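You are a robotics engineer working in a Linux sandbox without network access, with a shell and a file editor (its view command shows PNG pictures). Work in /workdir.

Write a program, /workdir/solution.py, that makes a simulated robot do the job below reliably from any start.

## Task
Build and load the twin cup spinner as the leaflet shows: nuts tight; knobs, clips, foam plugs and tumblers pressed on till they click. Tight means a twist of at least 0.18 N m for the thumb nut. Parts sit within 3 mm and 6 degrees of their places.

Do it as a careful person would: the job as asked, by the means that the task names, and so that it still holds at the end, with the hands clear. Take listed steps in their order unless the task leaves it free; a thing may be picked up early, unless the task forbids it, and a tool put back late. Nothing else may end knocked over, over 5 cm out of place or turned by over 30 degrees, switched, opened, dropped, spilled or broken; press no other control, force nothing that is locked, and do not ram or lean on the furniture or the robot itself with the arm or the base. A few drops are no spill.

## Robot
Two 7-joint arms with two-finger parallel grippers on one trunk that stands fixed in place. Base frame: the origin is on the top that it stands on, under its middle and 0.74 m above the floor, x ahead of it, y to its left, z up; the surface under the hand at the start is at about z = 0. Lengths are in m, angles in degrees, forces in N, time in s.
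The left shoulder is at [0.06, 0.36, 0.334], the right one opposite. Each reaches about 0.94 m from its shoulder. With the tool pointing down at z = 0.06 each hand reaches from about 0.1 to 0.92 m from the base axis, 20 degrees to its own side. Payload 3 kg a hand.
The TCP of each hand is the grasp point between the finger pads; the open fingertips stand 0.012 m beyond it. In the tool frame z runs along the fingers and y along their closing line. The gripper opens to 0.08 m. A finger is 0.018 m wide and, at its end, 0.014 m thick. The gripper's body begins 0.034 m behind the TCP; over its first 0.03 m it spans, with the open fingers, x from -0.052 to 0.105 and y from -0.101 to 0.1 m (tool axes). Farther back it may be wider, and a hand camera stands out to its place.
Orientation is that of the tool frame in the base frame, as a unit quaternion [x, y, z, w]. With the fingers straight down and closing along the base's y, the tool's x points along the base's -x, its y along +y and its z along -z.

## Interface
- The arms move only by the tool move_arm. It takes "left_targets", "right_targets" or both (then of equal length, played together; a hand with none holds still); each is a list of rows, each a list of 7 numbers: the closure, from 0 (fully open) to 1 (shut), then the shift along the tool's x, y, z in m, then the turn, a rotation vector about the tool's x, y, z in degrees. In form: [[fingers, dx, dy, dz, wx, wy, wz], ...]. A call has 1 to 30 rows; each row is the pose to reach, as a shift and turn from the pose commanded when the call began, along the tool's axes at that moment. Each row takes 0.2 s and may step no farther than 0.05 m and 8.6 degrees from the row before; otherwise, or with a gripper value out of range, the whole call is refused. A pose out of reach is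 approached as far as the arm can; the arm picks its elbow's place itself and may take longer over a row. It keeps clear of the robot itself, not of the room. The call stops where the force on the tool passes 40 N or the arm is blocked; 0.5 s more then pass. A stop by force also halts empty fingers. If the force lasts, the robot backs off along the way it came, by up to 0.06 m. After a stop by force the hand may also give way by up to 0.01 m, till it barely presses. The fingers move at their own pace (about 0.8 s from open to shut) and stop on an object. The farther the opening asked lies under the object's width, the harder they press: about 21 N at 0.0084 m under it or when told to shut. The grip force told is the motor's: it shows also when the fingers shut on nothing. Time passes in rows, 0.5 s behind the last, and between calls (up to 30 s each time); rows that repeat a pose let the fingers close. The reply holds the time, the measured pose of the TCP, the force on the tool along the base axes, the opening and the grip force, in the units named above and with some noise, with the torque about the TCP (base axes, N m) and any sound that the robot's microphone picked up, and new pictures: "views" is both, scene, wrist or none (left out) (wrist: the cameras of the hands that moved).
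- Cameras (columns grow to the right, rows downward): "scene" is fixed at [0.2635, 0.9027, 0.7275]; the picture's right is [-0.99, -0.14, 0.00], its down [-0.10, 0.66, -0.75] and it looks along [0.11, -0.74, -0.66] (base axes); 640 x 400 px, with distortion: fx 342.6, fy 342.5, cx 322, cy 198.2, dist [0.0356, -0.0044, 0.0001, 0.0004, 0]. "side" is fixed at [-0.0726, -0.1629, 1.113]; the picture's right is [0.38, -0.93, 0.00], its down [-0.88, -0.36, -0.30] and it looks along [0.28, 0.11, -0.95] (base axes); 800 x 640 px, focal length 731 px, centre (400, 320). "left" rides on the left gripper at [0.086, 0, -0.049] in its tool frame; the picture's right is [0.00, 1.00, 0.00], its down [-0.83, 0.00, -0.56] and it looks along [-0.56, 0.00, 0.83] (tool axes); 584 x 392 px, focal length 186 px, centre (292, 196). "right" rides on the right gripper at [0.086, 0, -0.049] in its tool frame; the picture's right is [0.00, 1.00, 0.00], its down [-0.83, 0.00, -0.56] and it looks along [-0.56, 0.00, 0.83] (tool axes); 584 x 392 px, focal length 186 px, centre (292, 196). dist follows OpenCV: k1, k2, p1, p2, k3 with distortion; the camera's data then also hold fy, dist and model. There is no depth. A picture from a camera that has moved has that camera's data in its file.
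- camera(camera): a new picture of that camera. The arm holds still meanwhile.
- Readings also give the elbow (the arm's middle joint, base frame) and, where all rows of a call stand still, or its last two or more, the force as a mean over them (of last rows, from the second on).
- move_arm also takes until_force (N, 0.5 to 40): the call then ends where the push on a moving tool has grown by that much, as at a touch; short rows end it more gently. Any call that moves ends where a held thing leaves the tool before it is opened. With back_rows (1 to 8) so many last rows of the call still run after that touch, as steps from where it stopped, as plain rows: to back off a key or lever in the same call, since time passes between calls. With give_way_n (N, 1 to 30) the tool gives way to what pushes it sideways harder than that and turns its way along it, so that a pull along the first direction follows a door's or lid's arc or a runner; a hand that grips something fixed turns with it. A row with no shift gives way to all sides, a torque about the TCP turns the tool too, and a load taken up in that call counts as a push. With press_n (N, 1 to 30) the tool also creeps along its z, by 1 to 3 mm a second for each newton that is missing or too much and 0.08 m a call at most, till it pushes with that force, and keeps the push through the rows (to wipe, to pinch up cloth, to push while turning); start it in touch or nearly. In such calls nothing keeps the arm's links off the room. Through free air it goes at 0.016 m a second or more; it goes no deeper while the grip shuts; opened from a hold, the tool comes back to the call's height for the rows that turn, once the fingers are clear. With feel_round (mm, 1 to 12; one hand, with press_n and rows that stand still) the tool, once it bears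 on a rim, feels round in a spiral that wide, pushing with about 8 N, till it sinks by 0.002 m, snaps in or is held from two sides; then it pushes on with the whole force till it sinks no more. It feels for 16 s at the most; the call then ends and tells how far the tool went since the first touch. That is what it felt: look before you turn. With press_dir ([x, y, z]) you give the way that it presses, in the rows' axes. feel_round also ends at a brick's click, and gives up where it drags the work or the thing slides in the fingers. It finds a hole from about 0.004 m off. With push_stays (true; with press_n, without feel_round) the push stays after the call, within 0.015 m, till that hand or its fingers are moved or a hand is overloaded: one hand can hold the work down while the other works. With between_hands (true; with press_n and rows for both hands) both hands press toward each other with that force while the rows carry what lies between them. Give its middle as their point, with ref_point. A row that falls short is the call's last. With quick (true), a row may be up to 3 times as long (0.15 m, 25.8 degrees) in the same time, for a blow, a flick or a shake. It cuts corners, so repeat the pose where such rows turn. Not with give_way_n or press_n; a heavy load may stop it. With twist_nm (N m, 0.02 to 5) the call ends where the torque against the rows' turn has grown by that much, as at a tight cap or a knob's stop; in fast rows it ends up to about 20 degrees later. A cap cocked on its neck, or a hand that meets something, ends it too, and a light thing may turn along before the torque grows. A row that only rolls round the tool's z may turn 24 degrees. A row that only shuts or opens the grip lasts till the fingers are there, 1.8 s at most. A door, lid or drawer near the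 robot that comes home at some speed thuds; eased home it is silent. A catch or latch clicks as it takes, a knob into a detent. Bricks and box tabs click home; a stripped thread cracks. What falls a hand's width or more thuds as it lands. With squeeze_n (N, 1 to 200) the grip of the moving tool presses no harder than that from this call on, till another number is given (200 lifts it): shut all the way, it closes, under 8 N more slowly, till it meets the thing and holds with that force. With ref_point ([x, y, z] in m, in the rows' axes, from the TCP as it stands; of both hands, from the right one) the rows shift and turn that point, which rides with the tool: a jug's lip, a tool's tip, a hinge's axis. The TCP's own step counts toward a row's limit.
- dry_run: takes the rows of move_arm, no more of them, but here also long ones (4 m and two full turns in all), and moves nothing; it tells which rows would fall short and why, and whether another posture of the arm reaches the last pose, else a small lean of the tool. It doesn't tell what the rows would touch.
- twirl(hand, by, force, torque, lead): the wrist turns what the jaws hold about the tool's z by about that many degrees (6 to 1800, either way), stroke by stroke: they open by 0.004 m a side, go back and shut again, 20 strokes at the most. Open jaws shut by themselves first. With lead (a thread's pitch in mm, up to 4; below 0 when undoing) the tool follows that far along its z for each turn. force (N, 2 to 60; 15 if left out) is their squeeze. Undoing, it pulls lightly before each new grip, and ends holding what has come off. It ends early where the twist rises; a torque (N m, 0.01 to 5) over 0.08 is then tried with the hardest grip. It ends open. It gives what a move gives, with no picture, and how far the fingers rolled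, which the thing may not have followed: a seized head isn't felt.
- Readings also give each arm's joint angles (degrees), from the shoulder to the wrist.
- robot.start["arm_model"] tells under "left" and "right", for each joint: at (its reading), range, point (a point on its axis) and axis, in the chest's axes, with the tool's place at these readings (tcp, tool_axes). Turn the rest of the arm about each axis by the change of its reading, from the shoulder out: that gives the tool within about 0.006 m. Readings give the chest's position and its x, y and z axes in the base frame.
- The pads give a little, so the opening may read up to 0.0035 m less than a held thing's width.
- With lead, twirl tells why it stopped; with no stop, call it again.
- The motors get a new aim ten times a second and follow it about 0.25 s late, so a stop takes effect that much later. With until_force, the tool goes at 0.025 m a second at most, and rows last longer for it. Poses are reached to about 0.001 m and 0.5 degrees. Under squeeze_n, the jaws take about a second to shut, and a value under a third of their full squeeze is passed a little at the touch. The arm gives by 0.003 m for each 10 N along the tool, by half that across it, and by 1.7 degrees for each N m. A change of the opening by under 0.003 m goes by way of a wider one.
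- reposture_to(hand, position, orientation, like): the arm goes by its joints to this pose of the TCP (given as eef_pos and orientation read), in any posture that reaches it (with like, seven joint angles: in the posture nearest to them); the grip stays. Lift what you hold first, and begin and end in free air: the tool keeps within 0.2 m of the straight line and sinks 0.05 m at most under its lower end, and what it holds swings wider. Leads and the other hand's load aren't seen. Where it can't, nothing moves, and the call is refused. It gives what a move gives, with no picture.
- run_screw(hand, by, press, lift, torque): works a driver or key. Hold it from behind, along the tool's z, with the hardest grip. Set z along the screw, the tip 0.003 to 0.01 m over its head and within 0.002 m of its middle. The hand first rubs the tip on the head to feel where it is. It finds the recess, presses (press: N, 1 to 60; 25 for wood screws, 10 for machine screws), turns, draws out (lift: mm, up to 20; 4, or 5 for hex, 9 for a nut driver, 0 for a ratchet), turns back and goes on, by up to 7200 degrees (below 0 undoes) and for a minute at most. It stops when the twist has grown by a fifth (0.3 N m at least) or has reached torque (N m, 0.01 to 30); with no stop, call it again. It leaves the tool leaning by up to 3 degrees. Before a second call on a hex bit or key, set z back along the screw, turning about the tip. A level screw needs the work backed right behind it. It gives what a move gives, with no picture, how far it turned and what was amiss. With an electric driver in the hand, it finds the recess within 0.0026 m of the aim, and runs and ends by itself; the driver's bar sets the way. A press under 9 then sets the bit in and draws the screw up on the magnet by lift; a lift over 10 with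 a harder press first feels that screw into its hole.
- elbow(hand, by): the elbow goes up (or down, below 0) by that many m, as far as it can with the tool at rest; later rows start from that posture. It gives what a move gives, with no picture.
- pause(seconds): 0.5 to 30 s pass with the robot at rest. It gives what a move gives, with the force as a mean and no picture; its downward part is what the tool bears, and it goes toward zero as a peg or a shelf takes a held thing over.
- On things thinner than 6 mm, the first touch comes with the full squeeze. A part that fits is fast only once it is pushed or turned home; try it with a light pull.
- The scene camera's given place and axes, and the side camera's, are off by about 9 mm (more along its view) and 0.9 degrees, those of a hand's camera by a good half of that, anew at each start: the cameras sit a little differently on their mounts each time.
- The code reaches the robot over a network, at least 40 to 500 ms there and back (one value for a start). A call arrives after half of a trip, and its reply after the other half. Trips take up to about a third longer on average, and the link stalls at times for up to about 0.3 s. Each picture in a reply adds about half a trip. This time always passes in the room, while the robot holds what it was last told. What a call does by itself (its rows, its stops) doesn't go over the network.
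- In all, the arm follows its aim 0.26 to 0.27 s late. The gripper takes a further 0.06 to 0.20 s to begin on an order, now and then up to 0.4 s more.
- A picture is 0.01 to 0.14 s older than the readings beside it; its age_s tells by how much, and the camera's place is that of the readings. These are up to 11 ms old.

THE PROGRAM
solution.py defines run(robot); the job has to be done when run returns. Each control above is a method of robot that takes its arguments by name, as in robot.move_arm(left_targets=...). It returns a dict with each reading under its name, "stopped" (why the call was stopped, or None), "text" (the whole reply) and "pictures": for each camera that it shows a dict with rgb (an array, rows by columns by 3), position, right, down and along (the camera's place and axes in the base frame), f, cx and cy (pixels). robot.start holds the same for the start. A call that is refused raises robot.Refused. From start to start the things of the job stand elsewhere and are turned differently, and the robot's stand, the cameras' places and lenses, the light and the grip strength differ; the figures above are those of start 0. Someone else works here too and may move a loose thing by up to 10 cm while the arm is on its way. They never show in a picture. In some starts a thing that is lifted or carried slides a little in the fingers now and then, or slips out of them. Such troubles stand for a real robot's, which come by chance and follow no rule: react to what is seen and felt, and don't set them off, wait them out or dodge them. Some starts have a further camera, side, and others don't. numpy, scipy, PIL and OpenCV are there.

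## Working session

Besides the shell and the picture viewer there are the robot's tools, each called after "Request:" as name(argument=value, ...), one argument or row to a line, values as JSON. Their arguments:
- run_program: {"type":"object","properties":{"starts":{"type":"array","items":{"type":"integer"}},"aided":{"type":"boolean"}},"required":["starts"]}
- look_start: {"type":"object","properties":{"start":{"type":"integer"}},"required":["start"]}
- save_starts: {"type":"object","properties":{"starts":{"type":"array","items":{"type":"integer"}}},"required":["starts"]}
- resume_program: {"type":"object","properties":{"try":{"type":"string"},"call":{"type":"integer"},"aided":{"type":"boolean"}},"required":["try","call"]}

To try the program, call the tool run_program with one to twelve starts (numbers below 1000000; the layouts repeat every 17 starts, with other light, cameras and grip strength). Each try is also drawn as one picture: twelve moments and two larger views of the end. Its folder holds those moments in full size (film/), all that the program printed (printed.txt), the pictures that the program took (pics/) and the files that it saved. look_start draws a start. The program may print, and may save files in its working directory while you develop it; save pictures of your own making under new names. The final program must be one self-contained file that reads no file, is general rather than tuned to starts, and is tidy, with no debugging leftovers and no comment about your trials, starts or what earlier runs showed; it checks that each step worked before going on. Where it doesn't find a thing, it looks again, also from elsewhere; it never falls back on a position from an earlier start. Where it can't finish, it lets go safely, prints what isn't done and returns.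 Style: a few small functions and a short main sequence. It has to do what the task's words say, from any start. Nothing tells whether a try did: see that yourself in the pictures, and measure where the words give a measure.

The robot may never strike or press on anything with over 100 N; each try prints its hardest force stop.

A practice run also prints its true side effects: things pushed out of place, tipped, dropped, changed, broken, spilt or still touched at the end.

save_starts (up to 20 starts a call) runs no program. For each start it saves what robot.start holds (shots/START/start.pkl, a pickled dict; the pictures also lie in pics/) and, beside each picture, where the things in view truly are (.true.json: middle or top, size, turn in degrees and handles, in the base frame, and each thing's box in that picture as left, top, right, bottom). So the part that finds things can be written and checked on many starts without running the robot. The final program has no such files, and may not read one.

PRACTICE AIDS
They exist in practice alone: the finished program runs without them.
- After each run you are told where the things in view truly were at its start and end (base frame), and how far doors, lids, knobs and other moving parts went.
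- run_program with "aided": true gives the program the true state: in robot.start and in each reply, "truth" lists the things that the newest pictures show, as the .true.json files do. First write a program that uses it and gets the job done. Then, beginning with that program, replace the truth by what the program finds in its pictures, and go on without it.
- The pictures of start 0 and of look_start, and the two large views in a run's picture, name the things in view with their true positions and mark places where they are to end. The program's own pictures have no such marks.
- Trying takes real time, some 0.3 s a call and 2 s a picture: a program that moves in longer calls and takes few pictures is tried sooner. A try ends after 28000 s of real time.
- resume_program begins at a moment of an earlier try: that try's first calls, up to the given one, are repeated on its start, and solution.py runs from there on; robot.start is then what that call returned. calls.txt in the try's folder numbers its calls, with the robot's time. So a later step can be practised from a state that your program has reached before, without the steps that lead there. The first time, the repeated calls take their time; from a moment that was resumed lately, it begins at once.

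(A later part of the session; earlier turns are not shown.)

```bash
cd /workdir; cat src/10_geom.py src/20_parts.py src/25_kinds.py
```

```text
"""Builds and loads the twin cup spinner. Lengths are in mm, angles in degrees, poses are 4 x 4 matrices."""
import itertools
from functools import cached_property

import cv2
import numpy as np
from numpy.linalg import inv, norm
from scipy.spatial.distance import cdist
from scipy.spatial.transform import Rotation

cv2.setNumThreads(1)
X, Y, Z = np.eye(3)
FAR = 40.0  # clearances beyond this don't matter
RANDOM = np.random.default_rng(0)


class Trouble(Exception):
    """A step did not work out."""


# ---------------------------------------------------------------- geometry

def pose(shift=(0, 0, 0), turn=(0, 0, 0)):
    """The pose with this shift and rotation vector."""
    result = np.eye(4)
    result[:3, :3], result[:3, 3] = cv2.Rodrigues(np.radians(turn, dtype=float))[0], shift
    return result


def axes_pose(origin, x, z):
    return np.vstack([np.column_stack([x, np.cross(z, x), z, origin]), [0, 0, 0, 1]])


def turn_about(point, turn):
    return pose(point, turn) @ pose(-np.asarray(point, float))


def turn_of(frame):
    return np.degrees(Rotation.from_matrix(frame[..., :3, :3]).as_rotvec())


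def apply(frame, points):
    """Points carried by a pose, or by each of several."""
    return points @ np.swapaxes(frame[..., :3, :3], -1, -2) + frame[..., None, :3, 3]


def unit(vector):
    return vector / np.maximum(norm(vector, axis=-1, keepdims=True), 1e-9)


def between(first, last, step, turn_step):
    """Evenly spaced poses that lead from first to last."""
    shift, turn = last[:3, 3] - first[:3, 3], turn_of(inv(first) @ last)
    count = int(max(norm(shift) / step, norm(turn) / turn_step)) + 1
    return [pose(shift * k / count) @ first @ pose(turn=turn * k / count) for k in range(1, count + 1)]


class Solid:
    """A box whose edges along one axis may be rounded; fully rounded, it is a cylinder."""

    def __init__(self, x, y, z, radius=0.0, axis=2, colour=None):
        low, high = np.array([span if np.ndim(span) else (-span, span) for span in (x, y, z)], float).T
        self.centre, self.half, self.radius, self.colour = (low + high) / 2, (high - low) / 2, radius, colour
        self.order = [(axis + 1) % 3, (axis + 2) % 3, axis]
        self.u, self.v, self.w = np.eye(3)[self.order]
        self.length = self.half[axis]
        self.core = (self.half - radius) * (self.u + self.v)

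    def distance(self, points):
        u, v, w = (abs(points[..., k] - self.centre[k]) - self.half[k] for k in self.order)
        u, v = u + self.radius, v + self.radius
        side = np.hypot(np.maximum(u, 0), np.maximum(v, 0)) + np.minimum(np.maximum(u, v), 0) - self.radius
        return np.hypot(np.maximum(side, 0), np.maximum(w, 0)) + np.minimum(np.maximum(side, w), 0)

    def outward(self, angles):
        """Side normals at these angles (radians) and the outline's points that belong to them."""
        normals = np.outer(np.cos(angles), self.u) + np.outer(np.sin(angles), self.v)
        return normals, self.centre + np.sign(normals) * self.core + self.radius * normals

    def outline(self, step):
        """Points and tangents round the middle cross-section."""
        corners = self.outward((np.arange(64) + 0.5) * np.pi / 32)[1]
        sides = np.roll(corners, -1, 0) - corners
        ends = np.cumsum(norm(sides, axis=1))
        count = max(int(ends[-1] / step), 8)
        along = (np.arange(count) + 0.5) * ends[-1] / count
        k = np.searchsorted(ends, along)
        return corners[k] + sides[k] - unit(sides[k]) * (ends[k] - along)[:, None], unit(sides[k])

    def skin(self, step):
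        """Points all over the surface."""
        loop = np.vstack([self.outline(step)[0], self.outward(np.pi / 4 * np.arange(1, 8, 2))[1]])
        heights = np.linspace(-self.length, self.length, int(2 * self.length / step) + 2)
        spans = [np.linspace(-h, h, int(2 * h / step) + 2)[1:-1] for h in self.half[self.order[:2]]]
        cap = self.centre + np.reshape([a * self.u + b * self.v for a, b in itertools.product(*spans)], (-1, 3))
        cap = cap[self.distance(cap) < 0]
        return np.vstack([loop + h * self.w for h in heights] + [cap + h * self.w for h in heights[[0, -1]]])

    def creases(self, step):
        """Points and tangents along the sharp edges."""
        loop, tangents = self.outline(step)
        lines = [(loop + h * self.w, tangents) for h in (-self.length, self.length)]
        return lines + (self.uprights(np.pi / 4 * np.arange(1, 8, 2), step) if not self.radius else [])

    def limbs(self, eye, step):
        """Points and tangents along the two lines where the rounded side turns away from the eye."""
        angles = (np.arange(180) + 0.5) * np.pi / 90
        normals, points = self.outward(angles)
        facing = ((eye - points) * normals).sum(1) > 0
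        return self.uprights(angles[facing != np.roll(facing, 1)], step) if self.radius else []

    def uprights(self, angles, step):
        heights = np.linspace(-self.length, self.length, int(2 * self.length / step) + 2)[1:-1, None]
        return [(foot + heights * self.w, np.tile(self.w, (len(heights), 1))) for foot in self.outward(angles)[1]]

    @cached_property
    def faces(self):
        normals, points = self.outward(np.linspace(0, 2 * np.pi, 24 if self.radius else 4, endpoint=False))
        offsets = np.r_[(normals * points).sum(1), self.length + np.array([1, -1]) * (self.centre @ self.w)]
        return np.vstack([normals, self.w, -self.w]), offsets - 0.1 - 0.009 * self.radius

    def hides(self, points, eye):
        normals, offsets = self.faces
        slope = normals @ (eye - points).T + 1e-9
        crossing = (offsets[:, None] - normals @ points.T) / slope
        return np.where(slope < 0, crossing, 0).max(0) < np.where(slope > 0, crossing, 1).min(0)


def cylinder(radius, span, axis=2, at=(0, 0), colour=None):
    spans = [(c - radius, c + radius) for c in at]
    spans.insert(axis, span)
    return Solid(*spans, radius, axis, colour)


class Shape:
    """A union of solids."""

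    def __init__(self, *solids, step=10.0):
        self.solids, self.step = solids, step
        low = np.min([s.centre - s.half for s in solids], 0)
        high = np.max([s.centre + s.half for s in solids], 0)
        self.centre, self.size = (low + high) / 2, high - low
        self.corners = np.array(list(itertools.product(*zip(low, high))))

    def distance(self, points):
        return np.min([s.distance(points) for s in self.solids], 0)

    def hides(self, points, eye):
        return np.any([s.hides(points, eye) for s in self.solids], 0)

    @cached_property
    def skin(self):
        points = np.vstack([s.skin(self.step) for s in self.solids])
        return points[self.distance(points) > -0.2]

    @cached_property
    def patches(self):
        """For each colour, points on the surface, away from the edges."""
        found = {}
        for solid in self.solids:
            if solid.colour not in (None, 'steel') and np.sort(solid.half)[1] > 3:
                points = solid.skin(self.step / 2)
                inner = (abs(points - solid.centre) < solid.half - 1.5).sum(1) >= 2 - bool(solid.radius)
                found.setdefault(solid.colour, []).append(points[inner & (self.distance(points) > -0.2)])
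        return [(colour, RANDOM.permutation(np.vstack(points))[:150]) for colour, points in found.items()]

    @cached_property
    def creases(self):
        """For each solid, its sharp edges without the seams where it runs flush into a like one."""
        found = []
        for solid in self.solids:
            points, tangents = map(np.vstack, zip(*solid.creases(self.step / 3)))
            across = unit(np.cross(tangents, (0.3, 0.5, 0.8)))
            ring = [points + 0.3 * (np.cos(a) * across + np.sin(a) * np.cross(tangents, across))
                    for a in np.arange(12) * np.pi / 6]
            alike = Shape(*(s for s in self.solids if s.colour == solid.colour))
            sharp = ~np.isin((alike.distance(np.array(ring)) < 0).sum(0), (5, 6, 7, 12))
            found.append((points[sharp], tangents[sharp]))
        return found

    def edges(self, eye):
        """Points and tangents of the edges that a camera at this point can tell apart.

        Black shows only its outline, a thin blue wall only its lit rim, any other thin solid only its outline."""
        lines = [(*line, np.full(len(line[0]), k)) for k, solid in enumerate(self.solids)
                 for line in [self.creases[k]] + solid.limbs(eye, self.step / 3)]
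        points, tangents, owner = map(np.concatenate, zip(*lines))
        seen = ~self.hides(points, eye)
        points, tangents, owner = points[seen], tangents[seen], owner[seen]
        beyond, plain = points + 200 * unit(points - eye), np.ones(len(points), bool)
        black = np.array([solid.colour == 'black' for solid in self.solids])[owner]
        for k, solid in enumerate(self.solids):
            which = black if solid.colour == 'black' else owner == k
            if solid.colour == 'black' or norm(eye - solid.centre) > 70 * solid.half.min():
                plain[which] &= solid.hides(points[which], beyond[which]) == (solid.colour == 'blue')
        return points[plain], tangents[plain]


class Thing:
    """A shape that stands somewhere in the room."""

    def __init__(self, name, shape, place=None):
        self.name, self.shape, self.pose = name, shape, place

    @property
    def centre(self):
        return apply(self.pose, self.shape.centre)[0]


def clearance(points, things, radii=0.0):
    """For each row of points, how far the balls round them stay from the things."""
    flat = points.reshape(-1, 3)
    radii = np.broadcast_to(radii, points.shape[:-1]).ravel()
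    best, reach = np.full(len(flat), FAR), FAR + radii.max()
    low, high = flat.min(0) - reach, flat.max(0) + reach
    for thing in things:
        corners = apply(thing.pose, thing.shape.corners)
        first, last = corners.min(0), corners.max(0)
        if (first < high).all() and (last > low).all():
            near = np.flatnonzero(flat[:, 2] < last[2] + reach)
            near = near[((flat[near] > first - reach) & (flat[near] < last + reach)).all(1)]
            distance = thing.shape.distance(apply(inv(thing.pose), flat[near])) - radii[near]
            best[near] = np.minimum(best[near], distance)
    return best.reshape(points.shape[:-1]).min(-1)


# ---------------------------------------------------------------- the kit

def mirrored(*spans):
    """A span and its mirror image."""
    return [(low, high) for a, b in spans for low, high in ((a, b), (-b, -a))]


def plate_shape():
    solids = [Solid(190, 100, (0, 7), colour='gold')]
    solids += [cylinder(3, (7, 20), at=stud, colour='steel') for stud in ((-170, -60), (-170, 60), (-15, 0))]
    for lane, side in itertools.product((-60, 60), (-1, 1)):
        for x, y, length, width in ((-115, 26.5 * side, 25, 2), (-15 + 14.5 * side, 0, 2, 16),
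                                    (100 + 73 * side, 0, 2, 12), (100, 30 * side, 50, 2)):
            solids.append(Solid((x - length, x + length), (lane + y - width, lane + y + width), (7, 10), colour='black'))
    return Shape(*solids, step=18.0)


def arm_shape(colour):
    return Shape(Solid((-85, -63), 6, 6, colour='steel'), cylinder(11, (-63, 85), 0, colour='white'),
                 cylinder(15, (10.5, 18.5), 0, colour=colour))


PLATE = plate_shape()
MOTOR = Shape(Solid((-62, 34), 24, (0, 3), colour='gold'), Solid((-8, 36), 23.5, (3, 84.5), 4, colour='gold'),
              cylinder(3, (84.5, 96), at=(14, 0), colour='steel'), cylinder(13, (36, 62), 0, (0, 61.5), 'steel'))
BRIDGE = Shape(Solid(12, 83, (0, 3), colour='gold'),
               *(Solid(12, y, (3, 28), colour='gold') for y in mirrored((37, 83))),
               *(Solid(12, y, (28, 34), colour='gold') for y in mirrored((42, 78))),
               *(Solid(4, y, (34, 42), colour='steel') for y in mirrored((52, 68))))
NUT = Shape(cylinder(9.5, (0, 6)), cylinder(12.8, (6, 18.5), colour='red'), step=7.0)
KNOB = Shape(cylinder(10.6, (0, 18), colour='black'), step=7.0)
SADDLE = Shape(Solid(12, 18, (0, 14.5), colour='white'),
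               *(Solid(12, y, (14.5, 30), colour='white') for y in mirrored((11.5, 18))), step=8.0)
CLIP = Shape(Solid(12, 23, (46, 53), colour='black'),
             *(Solid(12, y, (0, 46), colour='black') for y in mirrored((19, 23))), step=8.0)
TRAY = Shape(Solid(69, 26, (0, 2), colour='blue'),
             *(Solid(66, y, (0, 16), colour='blue') for y in mirrored((24.5, 27))),
             *(Solid(x, 23, (0, 16), colour='blue') for x in mirrored((67.5, 70))))
ARMS = {colour: arm_shape(colour) for colour in ('green', 'pink')}
PLUGS = {colour: Shape(cylinder(23, (0, 126), colour=colour), step=12.0) for colour in ('green', 'pink')}
TUMBLERS = {colour: Shape(cylinder(26.5, (0, 130), colour=colour), step=12.0) for colour in ('white', 'black')}

RACK = Shape(Solid(58, 50, (0, 8)), *(Solid(x, 50, (0, 24)) for x in mirrored((38, 52))))
LEAFLET = Shape(Solid((0, 4), 211, (7, 103)), Solid((-0.5, 0), (-185, -54), (19, 87), colour='gold'), step=24.0)
LEAFLET_STAND = Shape(Solid((0, 130), 212, (0, 308)))
LEAN = pose(turn=31 * Y)

class Grasp:
    """The tool's pose in a part's frame, the part's width there, and a cost for being less than ideal."""

    def __init__(self, tool, width, cost):
        self.tool, self.width, self.cost = tool, width, cost


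def grasps(points, width, closing=Y, pitches=range(-45, 46, 15), ideal=0, cost=0):
    """Grasps at some points, the best first, pitched about the closing line, with the camera on either side."""
    return [Grasp(pose(point, pitch * closing) @ axes_pose(np.zeros(3), side * np.cross(Z, closing), -Z), width,
                  cost + 6 * k + 0.3 * abs(pitch - ideal))
            for k, point in enumerate(points) for pitch in pitches for side in (1, -1)]


class Kind:
    """A kind of part: how it looks, how it is held and how it goes on."""

    def __init__(self, shape, likeness, folds, holds, entry, force, clicks=False, rest=np.eye(4)):
        self.shape, self.likeness, self.folds, self.rest = shape, likeness, folds, rest
        self.entry, self.force, self.clicks = np.array(entry, float), force, clicks
        self.grasps = holds[::2] if folds == ROUND else holds
        self.turns = np.array([pose(turn=360 * k / folds * Z) for k in range(folds)])


def sleeve_grasps(width, top):
    tilts = (-90, -75, -60, -45, -30, 30, 45, 60, 75, 90)
    holds = grasps([(0, 0, top - depth) for depth in (45, 28, 14)], width, pitches=tilts)
    for hold in holds:
        hold.cost = 0.2 * (hold.tool[2, 3] - top + 45)
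    return holds


ROUND = 24
KINDS = {
    'motor': Kind(MOTOR, 0.67, 1, grasps([(14, 0, 70), (14, 0, 76)], 48), (0, 0, 17), 8),
    'bridge': Kind(BRIDGE, 0.6, 2, grasps([(0, 60, 22)], 46), (0, 0, 17), 8),
    'nut': Kind(NUT, 0.85, ROUND, grasps([(0, 0, 17.5)], 25.5, pitches=range(-50, 51, 10)), (0, 0, 14), 4),
    'knob': Kind(KNOB, 0.9, ROUND, grasps([(0, 0, 15), (0, 0, 17.5)], 21), (0, 0, 13), 12, True),
    'saddle': Kind(SADDLE, 0.45, 2, grasps([(0, 0, 21)], 36)[::2] + grasps([(0, 0, 17)], 24, X, cost=30)[::2],
                   (0, 0, 11), 8),
    'tray': Kind(TRAY, 0.8, 2, grasps([(0, 0, 17.5), (0, 0, 20.5), (25, 0, 20.5), (-25, 0, 20.5)], 54)[::2],
                 (0, 0, 7), 6),
    'clip': Kind(CLIP, 0.76, 2, grasps([(0, 0, 44)], 46)[::2] + grasps([(0, 0, 58.5)], 24, X, cost=40)[::2],
                 (0, 0, 48), 12, True),
    **{f'{colour} arm': Kind(shape, 0.52, 1, grasps([(64, 0, 3), (31, 0, 5)], 22), (26, 0, 0), 6, rest=pose(27 * Z))
       for colour, shape in ARMS.items()},
    **{f'{colour} plug': Kind(shape, 0.84, ROUND, sleeve_grasps(46, 128), (71, 0, 0), 12, True)
       for colour, shape in PLUGS.items()},
    **{f'{colour} tumbler': Kind(shape, likeness, ROUND, sleeve_grasps(53, 130), (122, 0, 0), 12, True)
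       for (colour, shape), likeness in zip(TUMBLERS.items(), (0.58, 0.9))},
}


def leaflet_steps():
    """The kinds of the parts and their places on the plate, in the leaflet's order."""
    def pair(kinds, x, z, turn=0 * Y):
        return [(kind, pose((x, lane, z), turn)) for kind, lane in zip(kinds, (60, -60))]

    return (pair(['motor'] * 2, -124, 7) + [('bridge', pose((-15, 0, 7)))]
            + pair(['nut'] * 2, -170, 10) + [('nut', pose((-15, 0, 10)))]
            + pair(['knob'] * 2, -110, 93) + pair(['saddle'] * 2, -15, 41) + pair(['tray'] * 2, 100, 7)
            + pair(['green arm', 'pink arm'], 1, 68) + pair(['clip'] * 2, -15, 35)
            + pair(['green plug', 'pink plug'], 20, 68, 90 * Y)
            + pair(['white tumbler', 'black tumbler'], 31, 68, 90 * Y))


class Part(Thing):
    def __init__(self, name, place=None):
        super().__init__(name, KINDS[name].shape, place)
        self.kind, self.fitted = KINDS[name], False
```

```bash
cd /workdir; cat src/30_kin.py src/40_arm.py
```

```text
# ---------------------------------------------------------------- the arms' geometry

CAMERA = pose((86, 0, -49), (-26.76, -26.76, 87.09))  # a hand camera's nominal mount
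PALM = Shape(Solid(23, 102, (-62, -34), 8), Solid(32, 104, (-132, -62), 20),
             Solid((76, 106), 16, (-72, -34)), Solid((25, 85), 10, (-100, -60)),
             Solid((-53, -25), 15, (-95, -46)), step=14.0)
FINGER = Shape(Solid(9, (0, 14.5), (-4, 12)), Solid(10, (0, 21), (-18, -4)), Solid(11, (0, 29), (-35, -18)), step=8.0)
HAND_BALLS, HAND_RADIUS = np.array([(0, -70, -80), (0, 0, -80), (0, 70, -80), (70, 0, -65), (0, 0, -20)], float), 42.0


def hand_points(gap):
    finger = FINGER.skin + gap / 2 * Y
    return np.vstack([PALM.skin, finger, finger * (1, -1, 1)])


def spin(axis, angles):
    """Rotation matrices about one axis."""
    cross, angles = np.cross(np.eye(3), axis), np.radians(angles)[..., None, None]
    return np.eye(3) + np.sin(angles) * cross + (1 - np.cos(angles)) * (cross @ cross)


def rotate(matrices, vectors):
    return (matrices @ vectors[..., None])[..., 0]


def angle_about(axis, first, second):
    along = (first @ axis) * (second @ axis)
    return np.degrees(np.arctan2(np.cross(first, second) @ axis, (first * second).sum(-1) - along))


def two_turns(outer, inner, first, second, sign):
    """The angles about two square axes that carry one vector to another; NaN where there are none."""
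    a, b = second @ outer, first @ inner
    with np.errstate(invalid='ignore'):
        c = sign * np.sqrt((first * first).sum(-1) - a * a - b * b)
    middle = a[..., None] * outer + b[..., None] * inner + c[..., None] * np.cross(outer, inner)
    return angle_about(outer, middle, second), angle_about(inner, first, middle)


class Linkage:
    """The kinematics of one arm."""

    def __init__(self, start, name):
        model = start['arm_model'][name]
        chest = axes_pose(1000 * np.array(start['chest position']), *np.array(start['chest axes'])[[0, 2]])
        self.zero, (self.low, self.high) = np.array(model['at']), np.array(model['range']).T
        self.points = apply(chest, 1000 * np.array(model['point']))
        self.axes = unit(np.array(model['axis']) @ chest[:3, :3].T)
        self.tool = chest @ axes_pose(1000 * np.array(model['tcp']), *np.array(model['tool_axes'])[[0, 2]])

    def forward(self, postures):
        """The tool's poses and the joints' points and axes."""
        frames, step = np.tile(np.eye(4), (2, len(postures), 1, 1))
        points, axes = np.zeros((2, len(postures), 7, 3))
        for j, (point, axis) in enumerate(zip(self.points, self.axes)):
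            points[:, j], axes[:, j] = apply(frames, point[None])[:, 0], frames[:, :3, :3] @ axis
            step[:, :3, :3] = spin(axis, postures[:, j] - self.zero[j])
            step[:, :3, 3] = point - step[:, :3, :3] @ point
            frames = frames @ step
        return frames @ self.tool, points, axes

    def balls(self, postures):
        """The tool's poses, and centres and radii of balls that cover the arm from the shoulder to the hand."""
        tools, points, axes = self.forward(postures)
        shoulder, upper, elbow, wrist = (points[:, j] for j in (1, 2, 3, 5))
        forearm = axes[:, 4] * ((elbow - wrist) * axes[:, 4]).sum(1, keepdims=True)
        balls = [(shoulder + side * 65 * axes[:, 1], 66) for side in (-1, 1)]
        balls += [(shoulder + t * (upper - shoulder), 65) for t in (0.3, 0.55, 0.8)]
        balls += [(wrist + t * forearm, 62) for t in (0.85, 0.65)]
        for side in (-1, 1):
            balls += [(elbow + side * 58 * axes[:, 3], 62), (wrist + side * 55 * axes[:, 5], 62)]
            balls += [(wrist + t * forearm + side * 60 * axes[:, 5], 48) for t in (0.45, 0.22)]
        balls += [(tools[:, :3, 3] - back * tools[:, :3, 2], 52) for back in (245, 200, 155)]
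        return tools, np.stack([b[0] for b in balls], 1), np.array([b[1] for b in balls], float)

    def slack(self, postures):
        return np.minimum(postures - self.low, self.high - postures).min(-1)

    def postures(self, tools, step=12.0):
        """Postures that reach these poses, on every branch and for many angles of the last joint, and whose they are."""
        a, (shoulder, elbow, wrist, last) = self.axes, self.points[[1, 3, 5, 6]]
        which, q7, side = (v.ravel() for v in np.meshgrid(
            np.arange(len(tools)), np.arange(self.low[6] + 5, self.high[6], step) - self.zero[6], (-1, 1)))
        motion, undo = (np.asarray(tools) @ inv(self.tool))[which], spin(a[6], -q7)
        turned = motion[:, :3, :3] @ undo
        back = shoulder - motion[:, :3, 3] - rotate(motion[:, :3, :3], last + undo @ (wrist - last))
        lower, upper = wrist - elbow, shoulder - elbow
        with np.errstate(invalid='ignore'):
            bend = np.degrees(np.arccos((lower @ lower + upper @ upper - (back * back).sum(1))
                                        / (2 * norm(lower) * norm(upper))))
        now = angle_about(a[3], upper, lower)
        q4 = np.sign(now) * bend - now
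        q5, q6 = two_turns(a[4], a[5], rotate(turned.swapaxes(1, 2), back), spin(a[3], -q4) @ upper - lower, side)
        rest, found = turned @ (spin(a[3], q4) @ spin(a[4], q5) @ spin(a[5], q6)).swapaxes(1, 2), []
        for flip in (-1, 1):
            q1, q2 = two_turns(a[0], a[1], np.tile(a[2], (len(q7), 1)), rest @ a[2], flip)
            q3 = angle_about(a[2], a[1], rotate((spin(a[0], q1) @ spin(a[1], q2)).swapaxes(1, 2), rest @ a[1]))
            found.append((np.column_stack([q1, q2, q3, q4, q5, q6, q7]) + self.zero - self.low) % 360 + self.low)
        found = np.vstack(found)
        within = self.slack(found) > 4
        return found[within], np.tile(which, 2)[within]

    def track(self, postures, paths):
        """How each posture changes, by the least joint motion, along its path of tool poses; NaN where it can't."""
        trail = [postures]
        for tools in np.swapaxes(paths, 0, 1):
            for _ in range(3):
                now, points, axes = self.forward(postures)
                error = np.c_[(tools - now)[:, :3, 3], 5 * turn_of(tools[:, :3, :3] @ now[:, :3, :3].swapaxes(1, 2))]
                jacobian = np.dstack([np.cross(axes, now[:, None, :3, 3] - points) * np.pi / 180, 5 * axes])
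                weights = np.linalg.solve(jacobian.swapaxes(1, 2) @ jacobian + 0.02 * np.eye(6), error[..., None])
                postures = postures + np.clip(jacobian @ weights, -25, 25)[..., 0]
            trail.append(np.where(norm(error, axis=1, keepdims=True) < 3, postures, np.nan))
        return np.stack(trail, 1)

    def strain(self, postures):
        """A cost for cramped, stretched or twisted postures."""
        cramped = 2.5 * np.maximum(18 - self.slack(postures), 0) + 1.5 * np.maximum(55 - postures[..., 3], 0)
        return cramped + abs(postures) @ (0.05, 0, 0.15, 0, 0.15, 0, 0)


def distance_in_joints(first, second):
    return 0.2 * abs(first - second).max(-1) + 0.05 * abs(first - second).sum(-1)


# ---------------------------------------------------------------- moving the arms

OPEN = 80.0
BASE = Shape(Solid((-150, 76), 92, (0, 25), 70), Solid((-130, 70), 70, (0, 140), 68), cylinder(60, (0, 334)))
MAST = Shape(cylinder(24, (0, 830)), Solid((-40, 120), 70, (740, 950)))
MAST_FOOT = Shape(Solid((-95, 85), 34, (60, 105), 10), cylinder(50, (0, 60), at=(10, 0)))


class Cell:
    """The robot, its last readings and all that is known to stand round it."""

    def __init__(self, robot):
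        self.robot, self.reading = robot, robot.start
        self.arms = [Arm(self, name) for name in ('left', 'right')]
        self.fixtures = [Thing('bench', Shape(Solid(3000, 3000, (-500, 0))), pose()),
                         Thing('mast', MAST, pose((10, 0, 90), -13 * Y)), Thing('mast', MAST_FOOT, pose())]
        self.fixtures += [Thing('base', BASE, pose(arm.points[1] * (1, 1, 0))) for arm in self.arms]
        self.room, self.parts, self.pictures = {}, [], []

    def obstacles(self, *but):
        held = [arm.load for arm in self.arms]
        return [thing for thing in self.fixtures + list(self.room.values()) + self.parts
                if thing.pose is not None and thing not in but and thing not in held]

    def call(self, control, **arguments):
        try:
            self.reading = getattr(self.robot, control)(**arguments)
        except self.robot.Refused as refusal:
            raise Trouble(f'{control} was refused: {refusal}') from None
        return self.reading


class Arm(Linkage):
    def __init__(self, cell, name):
        super().__init__(cell.reading, name)
        self.cell, self.name, self.mount, self.closure = cell, name, CAMERA, 0.0
        self.load, self.hold = None, None  # what the hand holds, and its pose in the tool frame

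    def read(self, key):
        return np.array(self.cell.reading[f'{self.name}_{key}'])

    @property
    def other(self):
        return next(arm for arm in self.cell.arms if arm is not self)

    @property
    def posture(self):
        return self.read('joint angles')

    @property
    def gap(self):
        return 1000 * self.read('finger_gap')

    @property
    def pose(self):
        return pose(1000 * self.read('eef_pos'), Rotation.from_quat(self.read('orientation')).as_rotvec(degrees=True))

    def body_room(self, postures, other=None):
        """How far the arm, its hand aside, stays from the room and from the other arm in the given posture."""
        tools, balls, radii = self.balls(postures)
        room = clearance(balls[:, 4:], self.cell.obstacles(), radii[4:])
        hand = apply(tools, HAND_BALLS)
        folded = (norm(hand[:, :, None] - balls[:, None, :7], axis=-1) - radii[:7] - HAND_RADIUS).min((1, 2))
        room = np.minimum(room, folded)
        if other is not None:
            tool, theirs, sizes = self.other.balls(other[None])
            ours, theirs = np.hstack([balls, hand]), np.vstack([theirs[0], apply(tool[0], HAND_BALLS)])
            hands = np.full(len(HAND_BALLS), HAND_RADIUS)
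            apart = cdist(ours.reshape(-1, 3), theirs) - np.r_[sizes, hands]
            room = np.minimum(room, (apart.min(1).reshape(len(ours), -1) - np.r_[radii, hands]).min(1) - 10)
        return room

    def room(self, postures, other=None):
        """How far the arm, its hand and its load stay from everything else."""
        points = hand_points(self.gap)[::3]
        if self.load:
            points = np.vstack([points, apply(self.hold, self.load.shape.skin[::2])])
        hand = clearance(apply(self.forward(postures)[0], points), self.cell.obstacles())
        return np.minimum(hand, self.body_room(postures, self.other.posture if other is None else other))

    def route(self, goal, margin=22.0):
        """Postures that lead clear of everything from the present one to the goal."""
        ends = np.array([self.posture, goal])
        slack = np.minimum(self.room(ends) - 2, margin)

        def free(first, last):
            steps = np.linspace(first, last, int(abs(last - first).max() / 2.5) + 3)
            needed = np.min(slack + 0.6 * abs(steps[:, None] - ends).max(-1), 1).clip(max=margin)
            return all((self.room(steps[k::n]) >= needed[k::n]).all() for k, n in ((2, 6), (0, 1)))

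        if free(*ends):
            return [goal]
        trees = [[[end]] for end in ends]
        for spread in (10, 25, 45, 70):
            shares = RANDOM.uniform(0, 1, (150, 1))
            vias = ends[0] + shares * (goal - ends[0]) + RANDOM.normal(0, spread, (150, 7))
            vias = vias.clip(self.low + 12, self.high - 12)
            vias = vias[self.room(vias) > margin + 5]
            for via in vias[np.argsort(norm(vias[:, None] - ends, axis=-1).sum(1))][:20]:
                nearest = [sorted(tree, key=lambda way: len(way) * 60 + norm(way[-1] - via))[:2] for tree in trees]
                ways = [next((way + [via] for way in near if free(way[-1], via)), None) for near in nearest]
                if all(ways):
                    return ways[0][1:] + ways[1][-2::-1]
                for tree, way in zip(trees, ways):
                    tree += [way] if way else []
        raise Trouble(f'no free way for the {self.name} arm')

    def travel(self, goal, tool=None):
        """Goes by the joints to a posture, ending exactly on the tool's pose if one is given."""
        stops, last = [], self.posture
        for via in self.route(goal):
            stops, last = stops + self.legs(last, via), via
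        for stop in stops:
            target = tool if tool is not None and stop is stops[-1] else self.forward(stop[None])[0][0]
            self.checked(self.cell.call(
                'reposture_to', hand=self.name, position=(target[:3, 3] / 1000).tolist(), like=stop.tolist(),
                orientation=Rotation.from_matrix(target[:3, :3]).as_quat().tolist()))
            if abs(self.posture - stop).max() > 25:
                raise Trouble(f'the {self.name} arm took another posture')

    def legs(self, first, last):
        """Splits a move by the joints until the tool keeps near a straight line in each leg."""
        path = self.forward(np.linspace(first, last, 7))[0][:, :3, 3]
        bulge, sag = norm(path - np.linspace(*path[[0, -1]], 7), axis=1).max(), path[[0, -1], 2].min() - path[:, 2].min()
        if bulge < 120 and sag < 25 and abs(last - first).max() < 130:
            return [last]
        return self.legs(first, (first + last) / 2) + self.legs((first + last) / 2, last)

    def checked(self, reply):
        if reply['stopped']:
            raise Trouble(f"the {self.name} arm stopped: {reply['stopped']}")
        return reply

    def play(self, tools, closures=None, **options):
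        """Runs the tool through poses in one call."""
        now = self.pose
        aim = now @ pose(-(self.read('force') @ now[:3, :3]) * (0.15, 0.15, 0.3) * (norm(self.read('force')) > 2))
        closures = closures or [self.closure] * len(tools)
        rows = [[closure, *((inv(aim) @ tool)[:3, 3] / 1000), *turn_of(inv(aim) @ tool)]
                for closure, tool in zip(closures, tools)]
        self.closure = closures[-1]
        return self.cell.call('move_arm', **{f'{self.name}_targets': np.array(rows).tolist()}, **options)

    def slide(self, tool, step=25.0, **options):
        """Moves the tool along a straight line; tells whether it got there without a touch."""
        tools = between(self.pose, tool, step, 7.0)
        for k in range(0, len(tools), 28):
            reply = self.play(tools[k:k + 28], **options)
            if reply['stopped'] and 'until_force' in options:
                return False
            self.checked(reply)
        if norm(self.pose[:3, 3] - tool[:3, 3]) > 5 or norm(turn_of(inv(self.pose) @ tool)) > 3:
            raise Trouble(f'the {self.name} arm fell short')
        return True

    def still(self, rows=1, **options):
        """Rows without any shift, for the fingers or for pressing."""
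        targets = [[self.closure] + [0.0] * 6] * rows
        return self.cell.call('move_arm', **{f'{self.name}_targets': targets}, **options)

    def jaws(self, gap, **options):
        self.closure = float(np.clip(1 - gap / OPEN, 0, 1))
        return self.still(**options)

    def best_posture(self, tools, margin=25.0):
        """Of all ways to reach one of these poses, the roomy one that is nearest: its cost, the posture, the pose."""
        postures, which = self.postures(tools)
        cost = self.strain(postures) + distance_in_joints(postures, self.posture)
        order = np.argsort(cost)[:300]
        for chunk in np.array_split(order, len(order) // 30 + 1) if len(order) else ():
            for k in chunk[self.room(postures[chunk], self.other.home) > margin]:
                return cost[k], postures[k], tools[which[k]]
        return np.inf, None, None

    def ways(self, paths, costs, groups):
        """The best ways to run through paths of tool poses: their costs, joint trails and paths' numbers."""
        postures, which = self.postures(paths[:, 0])
        rank = costs[which] + self.strain(postures)
        for key, most in ((which, 5), (groups[which], 40)):
            rank[rank_within(key, rank) >= most] = np.inf
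        best = np.argsort(rank)[:min(np.isfinite(rank).sum(), 500)]
        if not len(best):
            return rank[best], None, best
        trails, which = self.track(postures[best], paths[which[best], 1:]), which[best]
        good = self.slack(trails).min(1) > 3
        trails, which = trails[good], which[good]
        room = self.body_room(trails[:, ::2].reshape(-1, 7), self.other.home) if len(which) else np.zeros(0)
        room = room.reshape(-1, (trails.shape[1] + 1) // 2).min(1)
        cost = costs[which] + self.strain(trails).max(1) + 2 * np.maximum(25 - room, 0)
        cost += 0.2 * abs(np.diff(trails, axis=1)).max((1, 2))
        return cost[room > 4], trails[room > 4], which[room > 4]

    def choose_home(self):
        """Picks a high posture, turned outward as far as the walls allow, to wait in."""
        homes = np.array([(-turn, -25, 0, 115, 0, 85, 0) for turn in (75, 50, 25, 0)], float)
        self.home = homes[np.argmax(np.r_[self.body_room(homes[:-1]) > 30, True])]

    def park(self):
        if abs(self.posture - self.home).max() > 12:
            self.travel(self.home)


def rank_within(groups, costs):
    """For each entry, how many of its group cost less."""
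    order, ranks = np.lexsort((costs, groups)), np.zeros(len(costs), int)
    ranks[order] = np.arange(len(costs)) - np.searchsorted(groups[order], groups[order])
    return ranks
```

```bash
cd /workdir; cat src/50_vision.py src/60_plan.py
```

```text
# ---------------------------------------------------------------- seeing

ON_BENCH = (8, 8, 0, 0, 0, 8)  # how far a fit may shift and turn a thing


COLOURS = {  # tests on the tints of red and blue and on the lightness
    'gold': lambda r, b, light: (r > 0.02) & (b < -0.09) & (r < 0.03 - b),
    'red': lambda r, b, light: (r > 0.4) & (b < 0.22 * r) & (b > -0.5 * r),
    'pink': lambda r, b, light: (r > 0.25) & (b > 0.22 * r),
    'green': lambda r, b, light: (r < -0.15) & (b < -0.1),
    'blue': lambda r, b, light: (b - r > 0.09) & (r < 0) & (b > 0),
    'black': lambda r, b, light: (light < -0.5) & (np.hypot(r, b) < 0.16),
    'white': lambda r, b, light: (light > -0.9) & (np.hypot(r, b) < 0.08),
}


def grain(tones):
    """Per pixel, how plainly an edge passes, with twice its normal's angle as the phase."""
    smooth = cv2.GaussianBlur(tones, (0, 0), 0.7)
    dx, dy = (cv2.Sobel(smooth, -1, k, 1 - k, scale=1 / 8) for k in (1, 0))
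    xx, xy, yy = (cv2.GaussianBlur(a @ np.ones(3, np.float32), (0, 0), 0.8) for a in (dx * dx, dx * dy, dy * dy))
    return (xx - yy + 2j * xy) / (xx + yy + 0.05)


def facing(normals):
    """What to multiply the grain by, so that edges with these normals count as one."""
    return (normals[..., 0] - 1j * normals[..., 1]) ** 2


class Picture:
    """A hand camera's picture and where the hand was."""

    def __init__(self, arm, shot):
        self.arm, self.rgb, self.focal = arm, shot['rgb'], shot['f']
        self.middle = np.array([shot['cx'], shot['cy']]) - 0.5
        self.tool = axes_pose(np.zeros(3), unit(np.array(shot['right'])), unit(np.array(shot['along']))) @ inv(CAMERA)
        self.tool[:3, 3] = arm.pose[:3, 3]
        half = arm.gap / 2
        fingers = [Solid(12, y, z) for thick, z in ((18, (-12, 14)), (33, (-36, -8)))
                   for y in mirrored((half - 1.5, half + thick))]
        self.hand = Thing('hand', Shape(Solid(25, 105, (-100, -32)), *fingers), self.tool)

    @property
    def camera(self):
        return self.tool @ self.arm.mount

    @cached_property
    def tones(self):
        return np.sqrt(self.rgb.astype(np.float32) + 4)

    @cached_property
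    def grain(self):
        return grain(self.tones)

    @cached_property
    def clear(self):
        """Per pixel, whether the view goes past the hand."""
        rows, columns = np.mgrid[2:self.rgb.shape[0]:4, 2:self.rgb.shape[1]:4]
        rays = np.c_[(np.c_[columns.ravel(), rows.ravel()] - self.middle) / self.focal, np.ones(rows.size)]
        seen = self.shows(apply(self.camera, 300 * rays)).reshape(rows.shape)
        return cv2.resize(seen.astype(np.float32), self.rgb.shape[1::-1])

    @cached_property
    def tints(self):
        """Per pixel, the logarithms of red and of blue against green, and of the lightness, all against the bench."""
        red, green, blue = np.log(cv2.GaussianBlur(self.rgb.astype(np.float32), (0, 0), 0.8) + 8).transpose(2, 0, 1)
        tints = np.dstack([red - green, blue - green, (red + green + blue) / 3])
        upper = tints[:300:4, ::4].reshape(-1, 3)
        return tints - np.median(upper[norm(upper[:, :2], axis=1) < 0.25], 0)

    def project(self, points):
        local = apply(inv(self.camera), points)
        return self.focal * local[..., :2] / np.maximum(local[..., 2:], 1) + self.middle

    def sample(self, field, pixels):
        columns, rows = np.moveaxis(np.rint(pixels).astype(int), -1, 0)
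        return field[rows.clip(0, field.shape[0] - 1), columns.clip(0, field.shape[1] - 1)]

    def shows(self, points, hiders=()):
        """Which points lie in the picture, with neither the hand nor these things in front."""
        pixels, eye = self.project(points), self.camera[:3, 3]
        seen = ((pixels > 4) & (pixels < np.array(self.rgb.shape[1::-1]) - 5)).all(1)
        rays = unit(points - eye)
        for thing in (self.hand, *hiders):
            to_local, offset = inv(thing.pose), thing.centre - eye
            near = seen & (offset @ offset - (rays @ offset) ** 2 < norm(thing.shape.size / 2) ** 2)
            if near.any():
                seen[near] = ~thing.shape.hides(apply(to_local, points[near]), apply(to_local, eye)[0])
        return seen

    def outline(self, shape, place, hiders=()):
        """The visible edge points of a shape at a place, with their pixels and normals in the picture."""
        points, tangents = shape.edges(apply(inv(place), self.camera[:3, 3])[0])
        points, tangents = apply(place, points), tangents @ place[:3, :3].T
        seen = self.shows(points, hiders)
        pixels = self.project(points[seen])
        return points[seen], pixels, unit(self.project(points[seen] + tangents[seen]) - pixels)[:, ::-1] * (1, -1)

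    def edge_offsets(self, pixels, normals, reach):
        """How far along each normal the likeliest edge lies, and how plain it is (0 to 1)."""
        steps = np.arange(-reach - 2, reach + 2.1, 0.5)
        line = pixels[:, None] + steps[:, None] * normals[:, None]
        beside = (normals[:, ::-1] * (1, -1))[:, None]
        profile = sum(cv2.remap(self.tones, (line + k * beside).astype(np.float32), None, cv2.INTER_CUBIC,
                                borderMode=cv2.BORDER_REPLICATE) for k in (-1, 0, 1)) / 3
        slope = norm(cv2.filter2D(profile, -1, np.array([[-0.1, -0.3, -0.35, 0, 0.35, 0.3, 0.1]])), axis=2)
        before, here, after = slope[:, 3:-5], slope[:, 4:-4], slope[:, 5:-3]
        merit = np.where((here >= before) & (here > after), np.minimum(here, 2), 0)
        best = np.arange(len(merit)), (merit * np.exp(-1.4 * (steps[4:-4] / reach) ** 2)).argmax(1)
        fine = (before - after)[best] / 4 / np.minimum((before - 2 * here + after)[best], -1e-6)
        return steps[4:-4][best[1]] + fine.clip(-0.5, 0.5), ((merit[best] - 0.1) / 0.5).clip(0, 1)


def fit(thing, pictures, play=ON_BENCH, hiders=(), reaches=(5, 3, 2, 1.5), axes=np.eye(3), calibrate=()):
    """Moves a thing, and the mounts of the listed arms' cameras, till its edges match the pictures.

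    Returns the share of its edges that is found there."""
    play = np.r_[play, [5, 5, 5, 0.6, 0.6, 0.6] * len(calibrate)]
    total, found = np.zeros(len(play)), 0.0
    for reach in reaches:
        rows, offsets, weights, centre = [], [], [], thing.centre
        for picture in pictures:
            points, pixels, normals = picture.outline(thing.shape, thing.pose, hiders)
            if len(points) < 8:
                continue
            camera = picture.camera
            local = apply(inv(camera), points)
            pull = np.c_[normals, -(normals * local[:, :2]).sum(1) / local[:, 2]] * picture.focal / local[:, 2:]
            world = pull @ camera[:3, :3].T
            mount = -np.c_[pull, np.radians(np.cross(local, pull))]
            rows.append(np.hstack([world @ axes, np.radians(np.cross(points - centre, world)) @ axes]
                                  + [mount * (arm is picture.arm) for arm in calibrate]) * play)
            offset, weight = picture.edge_offsets(pixels, normals, reach)
            offsets.append(offset), weights.append(weight)
        if not rows:
            return 0.0
        rows, offsets, weights = map(np.concatenate, (rows, offsets, weights))
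        step = np.zeros(len(play))
        for _ in range(8):
            trust = weights / (1 + ((offsets - rows @ step) * 4 / reach) ** 2)
            step = np.linalg.solve(rows.T * trust @ rows + np.eye(len(play)), rows.T @ (trust * offsets) - total)
        total += step
        found = np.mean(weights * np.exp(-(offsets - rows @ step) ** 2))
        shift, turn, *mounts = (step * play).reshape(-1, 3)
        thing.pose = pose(axes @ shift) @ turn_about(centre, axes @ turn) @ thing.pose
        for k, arm in enumerate(calibrate):
            arm.mount = arm.mount @ pose(*mounts[2 * k:2 * k + 2])
    return found


def likeness(thing, pictures, hiders=()):
    """How well a thing's edges and colours match the pictures (0 to 1); None if they show too little of it."""
    edges, colours = [], []
    for picture in pictures:
        points, pixels, normals = picture.outline(thing.shape, thing.pose, hiders)
        edges.append((picture.sample(picture.grain, pixels) * facing(normals)).real)
        for colour, points in thing.shape.patches:
            points = points[~thing.shape.hides(points, apply(inv(thing.pose), picture.camera[:3, 3])[0])]
            points = apply(thing.pose, points)
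            tints = picture.sample(picture.tints, picture.project(points[picture.shows(points, hiders)]))
            colours.append((colour, COLOURS[colour](*tints.T)))
    shares = [np.concatenate([hits for c, hits in colours if c == colour]) for colour in {c for c, _ in colours}]
    edges = np.concatenate(edges)
    if len(edges) < 25 or not any(map(len, shares)):
        return None
    return edges.mean() * min(1.0, *(hits.mean() / 0.55 for hits in shares if len(hits)))


class Overhead:
    """Pictures of a patch of the bench, merged into views from straight above for any height."""

    def __init__(self, pictures, low, high, step=3.0):
        self.pictures, self.step, self.layers = pictures, step, {}
        self.grid = np.stack(np.meshgrid(*(np.arange(a, b, step) for a, b in zip(low, high)), 0), -1)[:, :, 0]

    def layer(self, height, colour=None):
        """The share of the pictures that show this colour at this height, or else the grain there."""
        if (height, colour) not in self.layers:
            points, total, weights = self.grid + height * Z, 0, 1e-3
            for picture in self.pictures:
                pixels = picture.project(points).astype(np.float32)
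                weight = cv2.remap(picture.clear, pixels, None, cv2.INTER_LINEAR)
                weight *= (300 / norm(points - picture.camera[:3, 3], axis=-1)) ** 2
                view = cv2.remap(picture.tints if colour else picture.tones, pixels, None, cv2.INTER_LINEAR)
                total = total + weight * (COLOURS[colour](*view.transpose(2, 0, 1)) if colour else grain(view))
                weights = weights + weight
            self.layers[height, colour] = (total / (weights + 0.15)).astype(np.float32 if colour else np.complex64)
        return self.layers[height, colour]

    def gather(self, points, cells, colour=None):
        """The layers' values at these points (rows) round each cell (columns)."""
        offsets = np.rint(points[:, :2] / self.step).astype(int) @ (1, self.grid.shape[1])
        return np.array([self.layer(height, colour).take(cells + offset, mode='clip')
                         for height, offset in zip(np.rint(points[:, 2] / 5) * 5, offsets)])

    def places(self, shape, rest, yaws, count):
        """The poses in which a shape, resting so, best matches from above."""
        points, tangents = shape.edges(apply(inv(rest), 3000 * Z)[0])
        up, tangents = rest[2, :3], tangents @ rest[:3, :3].T
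        top = np.flatnonzero((abs(tangents[:, 2]) < 0.2) & (shape.distance(points + 2.5 * up) > 0.05))
        top = top[::len(top) // 90 + 1]
        points, normals = apply(rest, points[top]), np.cross(tangents[top], Z)
        colour, patch = min(shape.patches, key=lambda entry: entry[0] in ('white', 'black'))
        patch = apply(rest, patch[~shape.hides(patch, apply(inv(rest), 3000 * Z)[0])])
        patch = patch[::len(patch) // 12 + 1]
        reach = int(norm(points[:, :2], axis=1).max() / self.step) + 1
        busy = cv2.blur(abs(self.layer(np.rint(points[:, 2].max() / 5) * 5)), (2 * reach, 2 * reach))
        cells, found = np.flatnonzero(busy > 0.04), []
        for yaw in yaws:
            turn = pose(turn=yaw * Z)
            score = self.gather(apply(turn, patch), cells, colour).mean(0)
            near, score = cells[score > 0.3], score[score > 0.3].clip(max=0.6)
            score *= (facing(apply(turn, normals)) @ self.gather(apply(turn, points), near)).real / len(points)
            found += [(score[k], near[k], turn) for k in np.argsort(-score)[:60] if score[k] > 0.04]
        places, probes = [], shape.skin[::len(shape.skin) // 40 + 1]
        for score, cell, turn in sorted(found, key=lambda entry: -entry[0])[:600]:
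            place = turn @ rest
            place[:3, 3] += self.grid.reshape(-1, 3)[cell]
            if len(places) < count and all(shape.distance(apply(inv(p) @ place, probes)).max() > 8 for p in places):
                places.append(place)
        return places


def overlap(thing, others):
    points = np.vstack([thing.shape.skin[::3], [solid.centre for solid in thing.shape.solids]])
    return clearance(apply(thing.pose, points)[None], others)[0] < -3 or any(
        norm(thing.centre - other.centre) < 15 for other in others)


def search(shape, view, known, count=1, rests=(np.eye(4),), span=360, least=0.25):
    """The best matches of a shape that stand clear of the known things and of each other."""
    matches = []
    for rest in rests:
        yaws = np.arange(0, span, np.degrees(2 * view.step / norm(shape.size[:2]) * 1.5)) if span else [0]
        for place in view.places(shape, rest, yaws, 2 * count + 4):
            thing = Thing('match', shape, place)
            if not overlap(thing, known):
                fit(thing, view.pictures, hiders=known, reaches=(1.3 * view.step, 3, 2))
                matches.append((likeness(thing, view.pictures, known) or 0, thing))
    found = []
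    for score, thing in sorted(matches, key=lambda match: -match[0]):
        thing.score = score
        if score > least and len(found) < count and not overlap(thing, known + found):
            found.append(thing)
    return found


# ---------------------------------------------------------------- planning a move

class Move:
    """How an arm takes a part and where it brings it."""

    def __init__(self, cost, arm, part, grasp, pick, place):
        self.cost, self.arm, self.part, self.grasp, self.pick, self.place = cost, arm, part, grasp, pick, place


class Way:
    """Tool poses from free air down to a part or its place, the posture to start in, and the fingers' opening."""

    def __init__(self, path, posture, gap):
        self.path, self.posture, self.gap = path, posture, gap


def raised(tools, heights):
    tools = np.array(tools)
    tools[..., 2, 3] += heights
    return tools


def lifts(cell, tools, part, lowest):
    """How far to rise from these poses so that hand and load pass over whatever stands near."""
    near = [thing for thing in cell.parts if thing.pose is not None and thing is not part
            and norm((thing.centre - tools[:, :3, 3].mean(0))[:2]) < 260]
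    ceiling = max([apply(thing.pose, thing.shape.corners)[:, 2].max() for thing in near] + [20]) + 25
    return np.maximum(ceiling - np.minimum(apply(tools, hand_points(40)[::12])[..., 2].min(1), lowest), 55)


def hand_costs(cell, paths, gaps, part):
    """What it costs to bring the hand along each path, for want of room; infinite if there is too little."""
    flat = [thing for thing in cell.obstacles(part) if thing.name in ('bench', 'plate')]
    others = [thing for thing in cell.obstacles(part) if thing not in flat]
    costs = np.full(len(paths), np.inf)
    for gap in set(gaps):
        live = np.flatnonzero((gaps == gap) & (paths[:, -1, 2, 2] < 0.05) & (abs(paths[:, -1, 2, 1]) < 0.5))
        for stride, steps in ((9, [-1]), (1, [-1]), (2, range(1, paths.shape[1] - 1))):
            for chunk in np.array_split(live, len(live) * len(steps) // (60 * stride) + 1) if len(live) else ():
                points = apply(paths[chunk][:, steps], hand_points(gap)[::stride]).reshape(len(chunk), -1, 3)
                room = clearance(points, others)
                cost = np.where((room > 1.5) & (clearance(points, flat) > 1.5), 4 * np.maximum(10 - room, 0), np.inf)
                costs[chunk] = cost if stride == 9 else np.maximum(costs[chunk], cost)
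            live = live[np.isfinite(costs[live])]
    return costs


def usable_grasps(part):
    """The grasps in which the hand touches the part with its pads alone."""
    return [grasp for grasp in part.kind.grasps
            if part.shape.distance(apply(grasp.tool, hand_points(grasp.width + 5))).min() > 1.8]


def tool_poses(place, part, holds):
    """For all grasps and all like turns of a part at a place, the tool's poses and the grasps' numbers."""
    tools = place @ part.kind.turns @ np.array([grasp.tool for grasp in holds])[:, None]
    return tools.reshape(-1, 4, 4), np.repeat(np.arange(len(holds)), len(part.kind.turns))


def descents(cell, tools, part, bottom):
    heights = lifts(cell, tools, part, bottom)
    return np.stack([raised(tools, h) for h in (heights, (heights + 22) / 2, 22, 0)], 1)


def pick_paths(cell, part, holds):
    tools, groups = tool_poses(part.pose, part, holds)
    paths = descents(cell, tools, part, apply(part.pose, part.shape.skin)[:, 2].min())
    widths = np.array([grasp.width for grasp in holds], float)[groups]
    costs, gaps = hand_costs(cell, paths, widths + 16, part), widths + 16
    tight = np.flatnonzero(costs > 15)
    narrow = hand_costs(cell, paths[tight], widths[tight] + 8, part) + 15
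    gaps[tight[narrow < costs[tight]]] -= 8
    costs[tight] = np.minimum(costs[tight], narrow)
    return paths, costs + np.array([grasp.cost for grasp in holds])[groups], groups, gaps


def place_paths(cell, part, holds, goal, entry, sweep):
    """Paths down to where the part meets its place, on to its seat and, for a nut, round by a stroke."""
    seats, groups = tool_poses(goal, part, holds)
    entries = pose(entry) @ seats
    paths = descents(cell, entries, part, apply(pose(entry) @ goal, part.shape.skin)[:, 2].min())
    onward = [pose(entry / 2) @ seats, seats]
    onward += [turn_about(goal[:3, 3], -turn * Z) @ seats for turn in np.linspace(0, sweep, 5)[1:] if sweep]
    paths = np.concatenate([paths, np.stack(onward, 1)], 1)
    gaps = np.array([grasp.width for grasp in holds], float)[groups] + 8
    return paths, hand_costs(cell, paths, gaps, part), groups, gaps


def arm_ways(arm, paths, costs, groups, gaps):
    """An arm's ways along the open paths: costs, first postures, grasps' numbers and the ways themselves."""
    live = np.flatnonzero(np.isfinite(costs))
    cost, trails, which = arm.ways(paths[live], costs[live], groups[live]) if len(live) else ([], None, [])
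    return [(c, groups[k], Way(paths[k], trail[0], gaps[k])) for c, trail, k in zip(cost, trails, live[which])
            ] if len(cost) else []


def plan_move(cell, part, goal, entry, sweep=0):
    """The cheapest move of a part to a goal by either arm, or None."""
    holds = usable_grasps(part)
    picks = pick_paths(cell, part, holds)
    paths, costs, groups, gaps = place_paths(cell, part, holds, goal, entry, sweep)
    costs[~np.isin(groups, picks[2][np.isfinite(picks[1])])] = np.inf
    picks[1][~np.isin(picks[2], groups[np.isfinite(costs)])] = np.inf
    best = None
    for arm in sorted(cell.arms, key=lambda arm: abs(norm((goal[:3, 3] - arm.points[1])[:2]) - 480)):
        if best and best.cost < 90:
            break
        takes = arm_ways(arm, *picks)
        puts = arm_ways(arm, paths, costs, groups, gaps) if takes else []
        if puts:
            (first, last), (cost, group) = ([np.array([key(way) for way in ways]) for ways in (takes, puts)]
                                            for key in (lambda way: way[2].posture, lambda way: way[:2]))
            total = cost[:, :1] + group[:, 0] + distance_in_joints(first[:, None], last)
            total += np.where(cost[:, 1:] == group[:, 1], 0.3 * distance_in_joints(first, arm.posture)[:, None], np.inf)
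            i, j = np.unravel_index(total.argmin(), total.shape)
            if total[i, j] < (best.cost if best else np.inf):
                best = Move(total[i, j], arm, part, holds[takes[i][1]], takes[i][2], puts[j][2])
    return best
```

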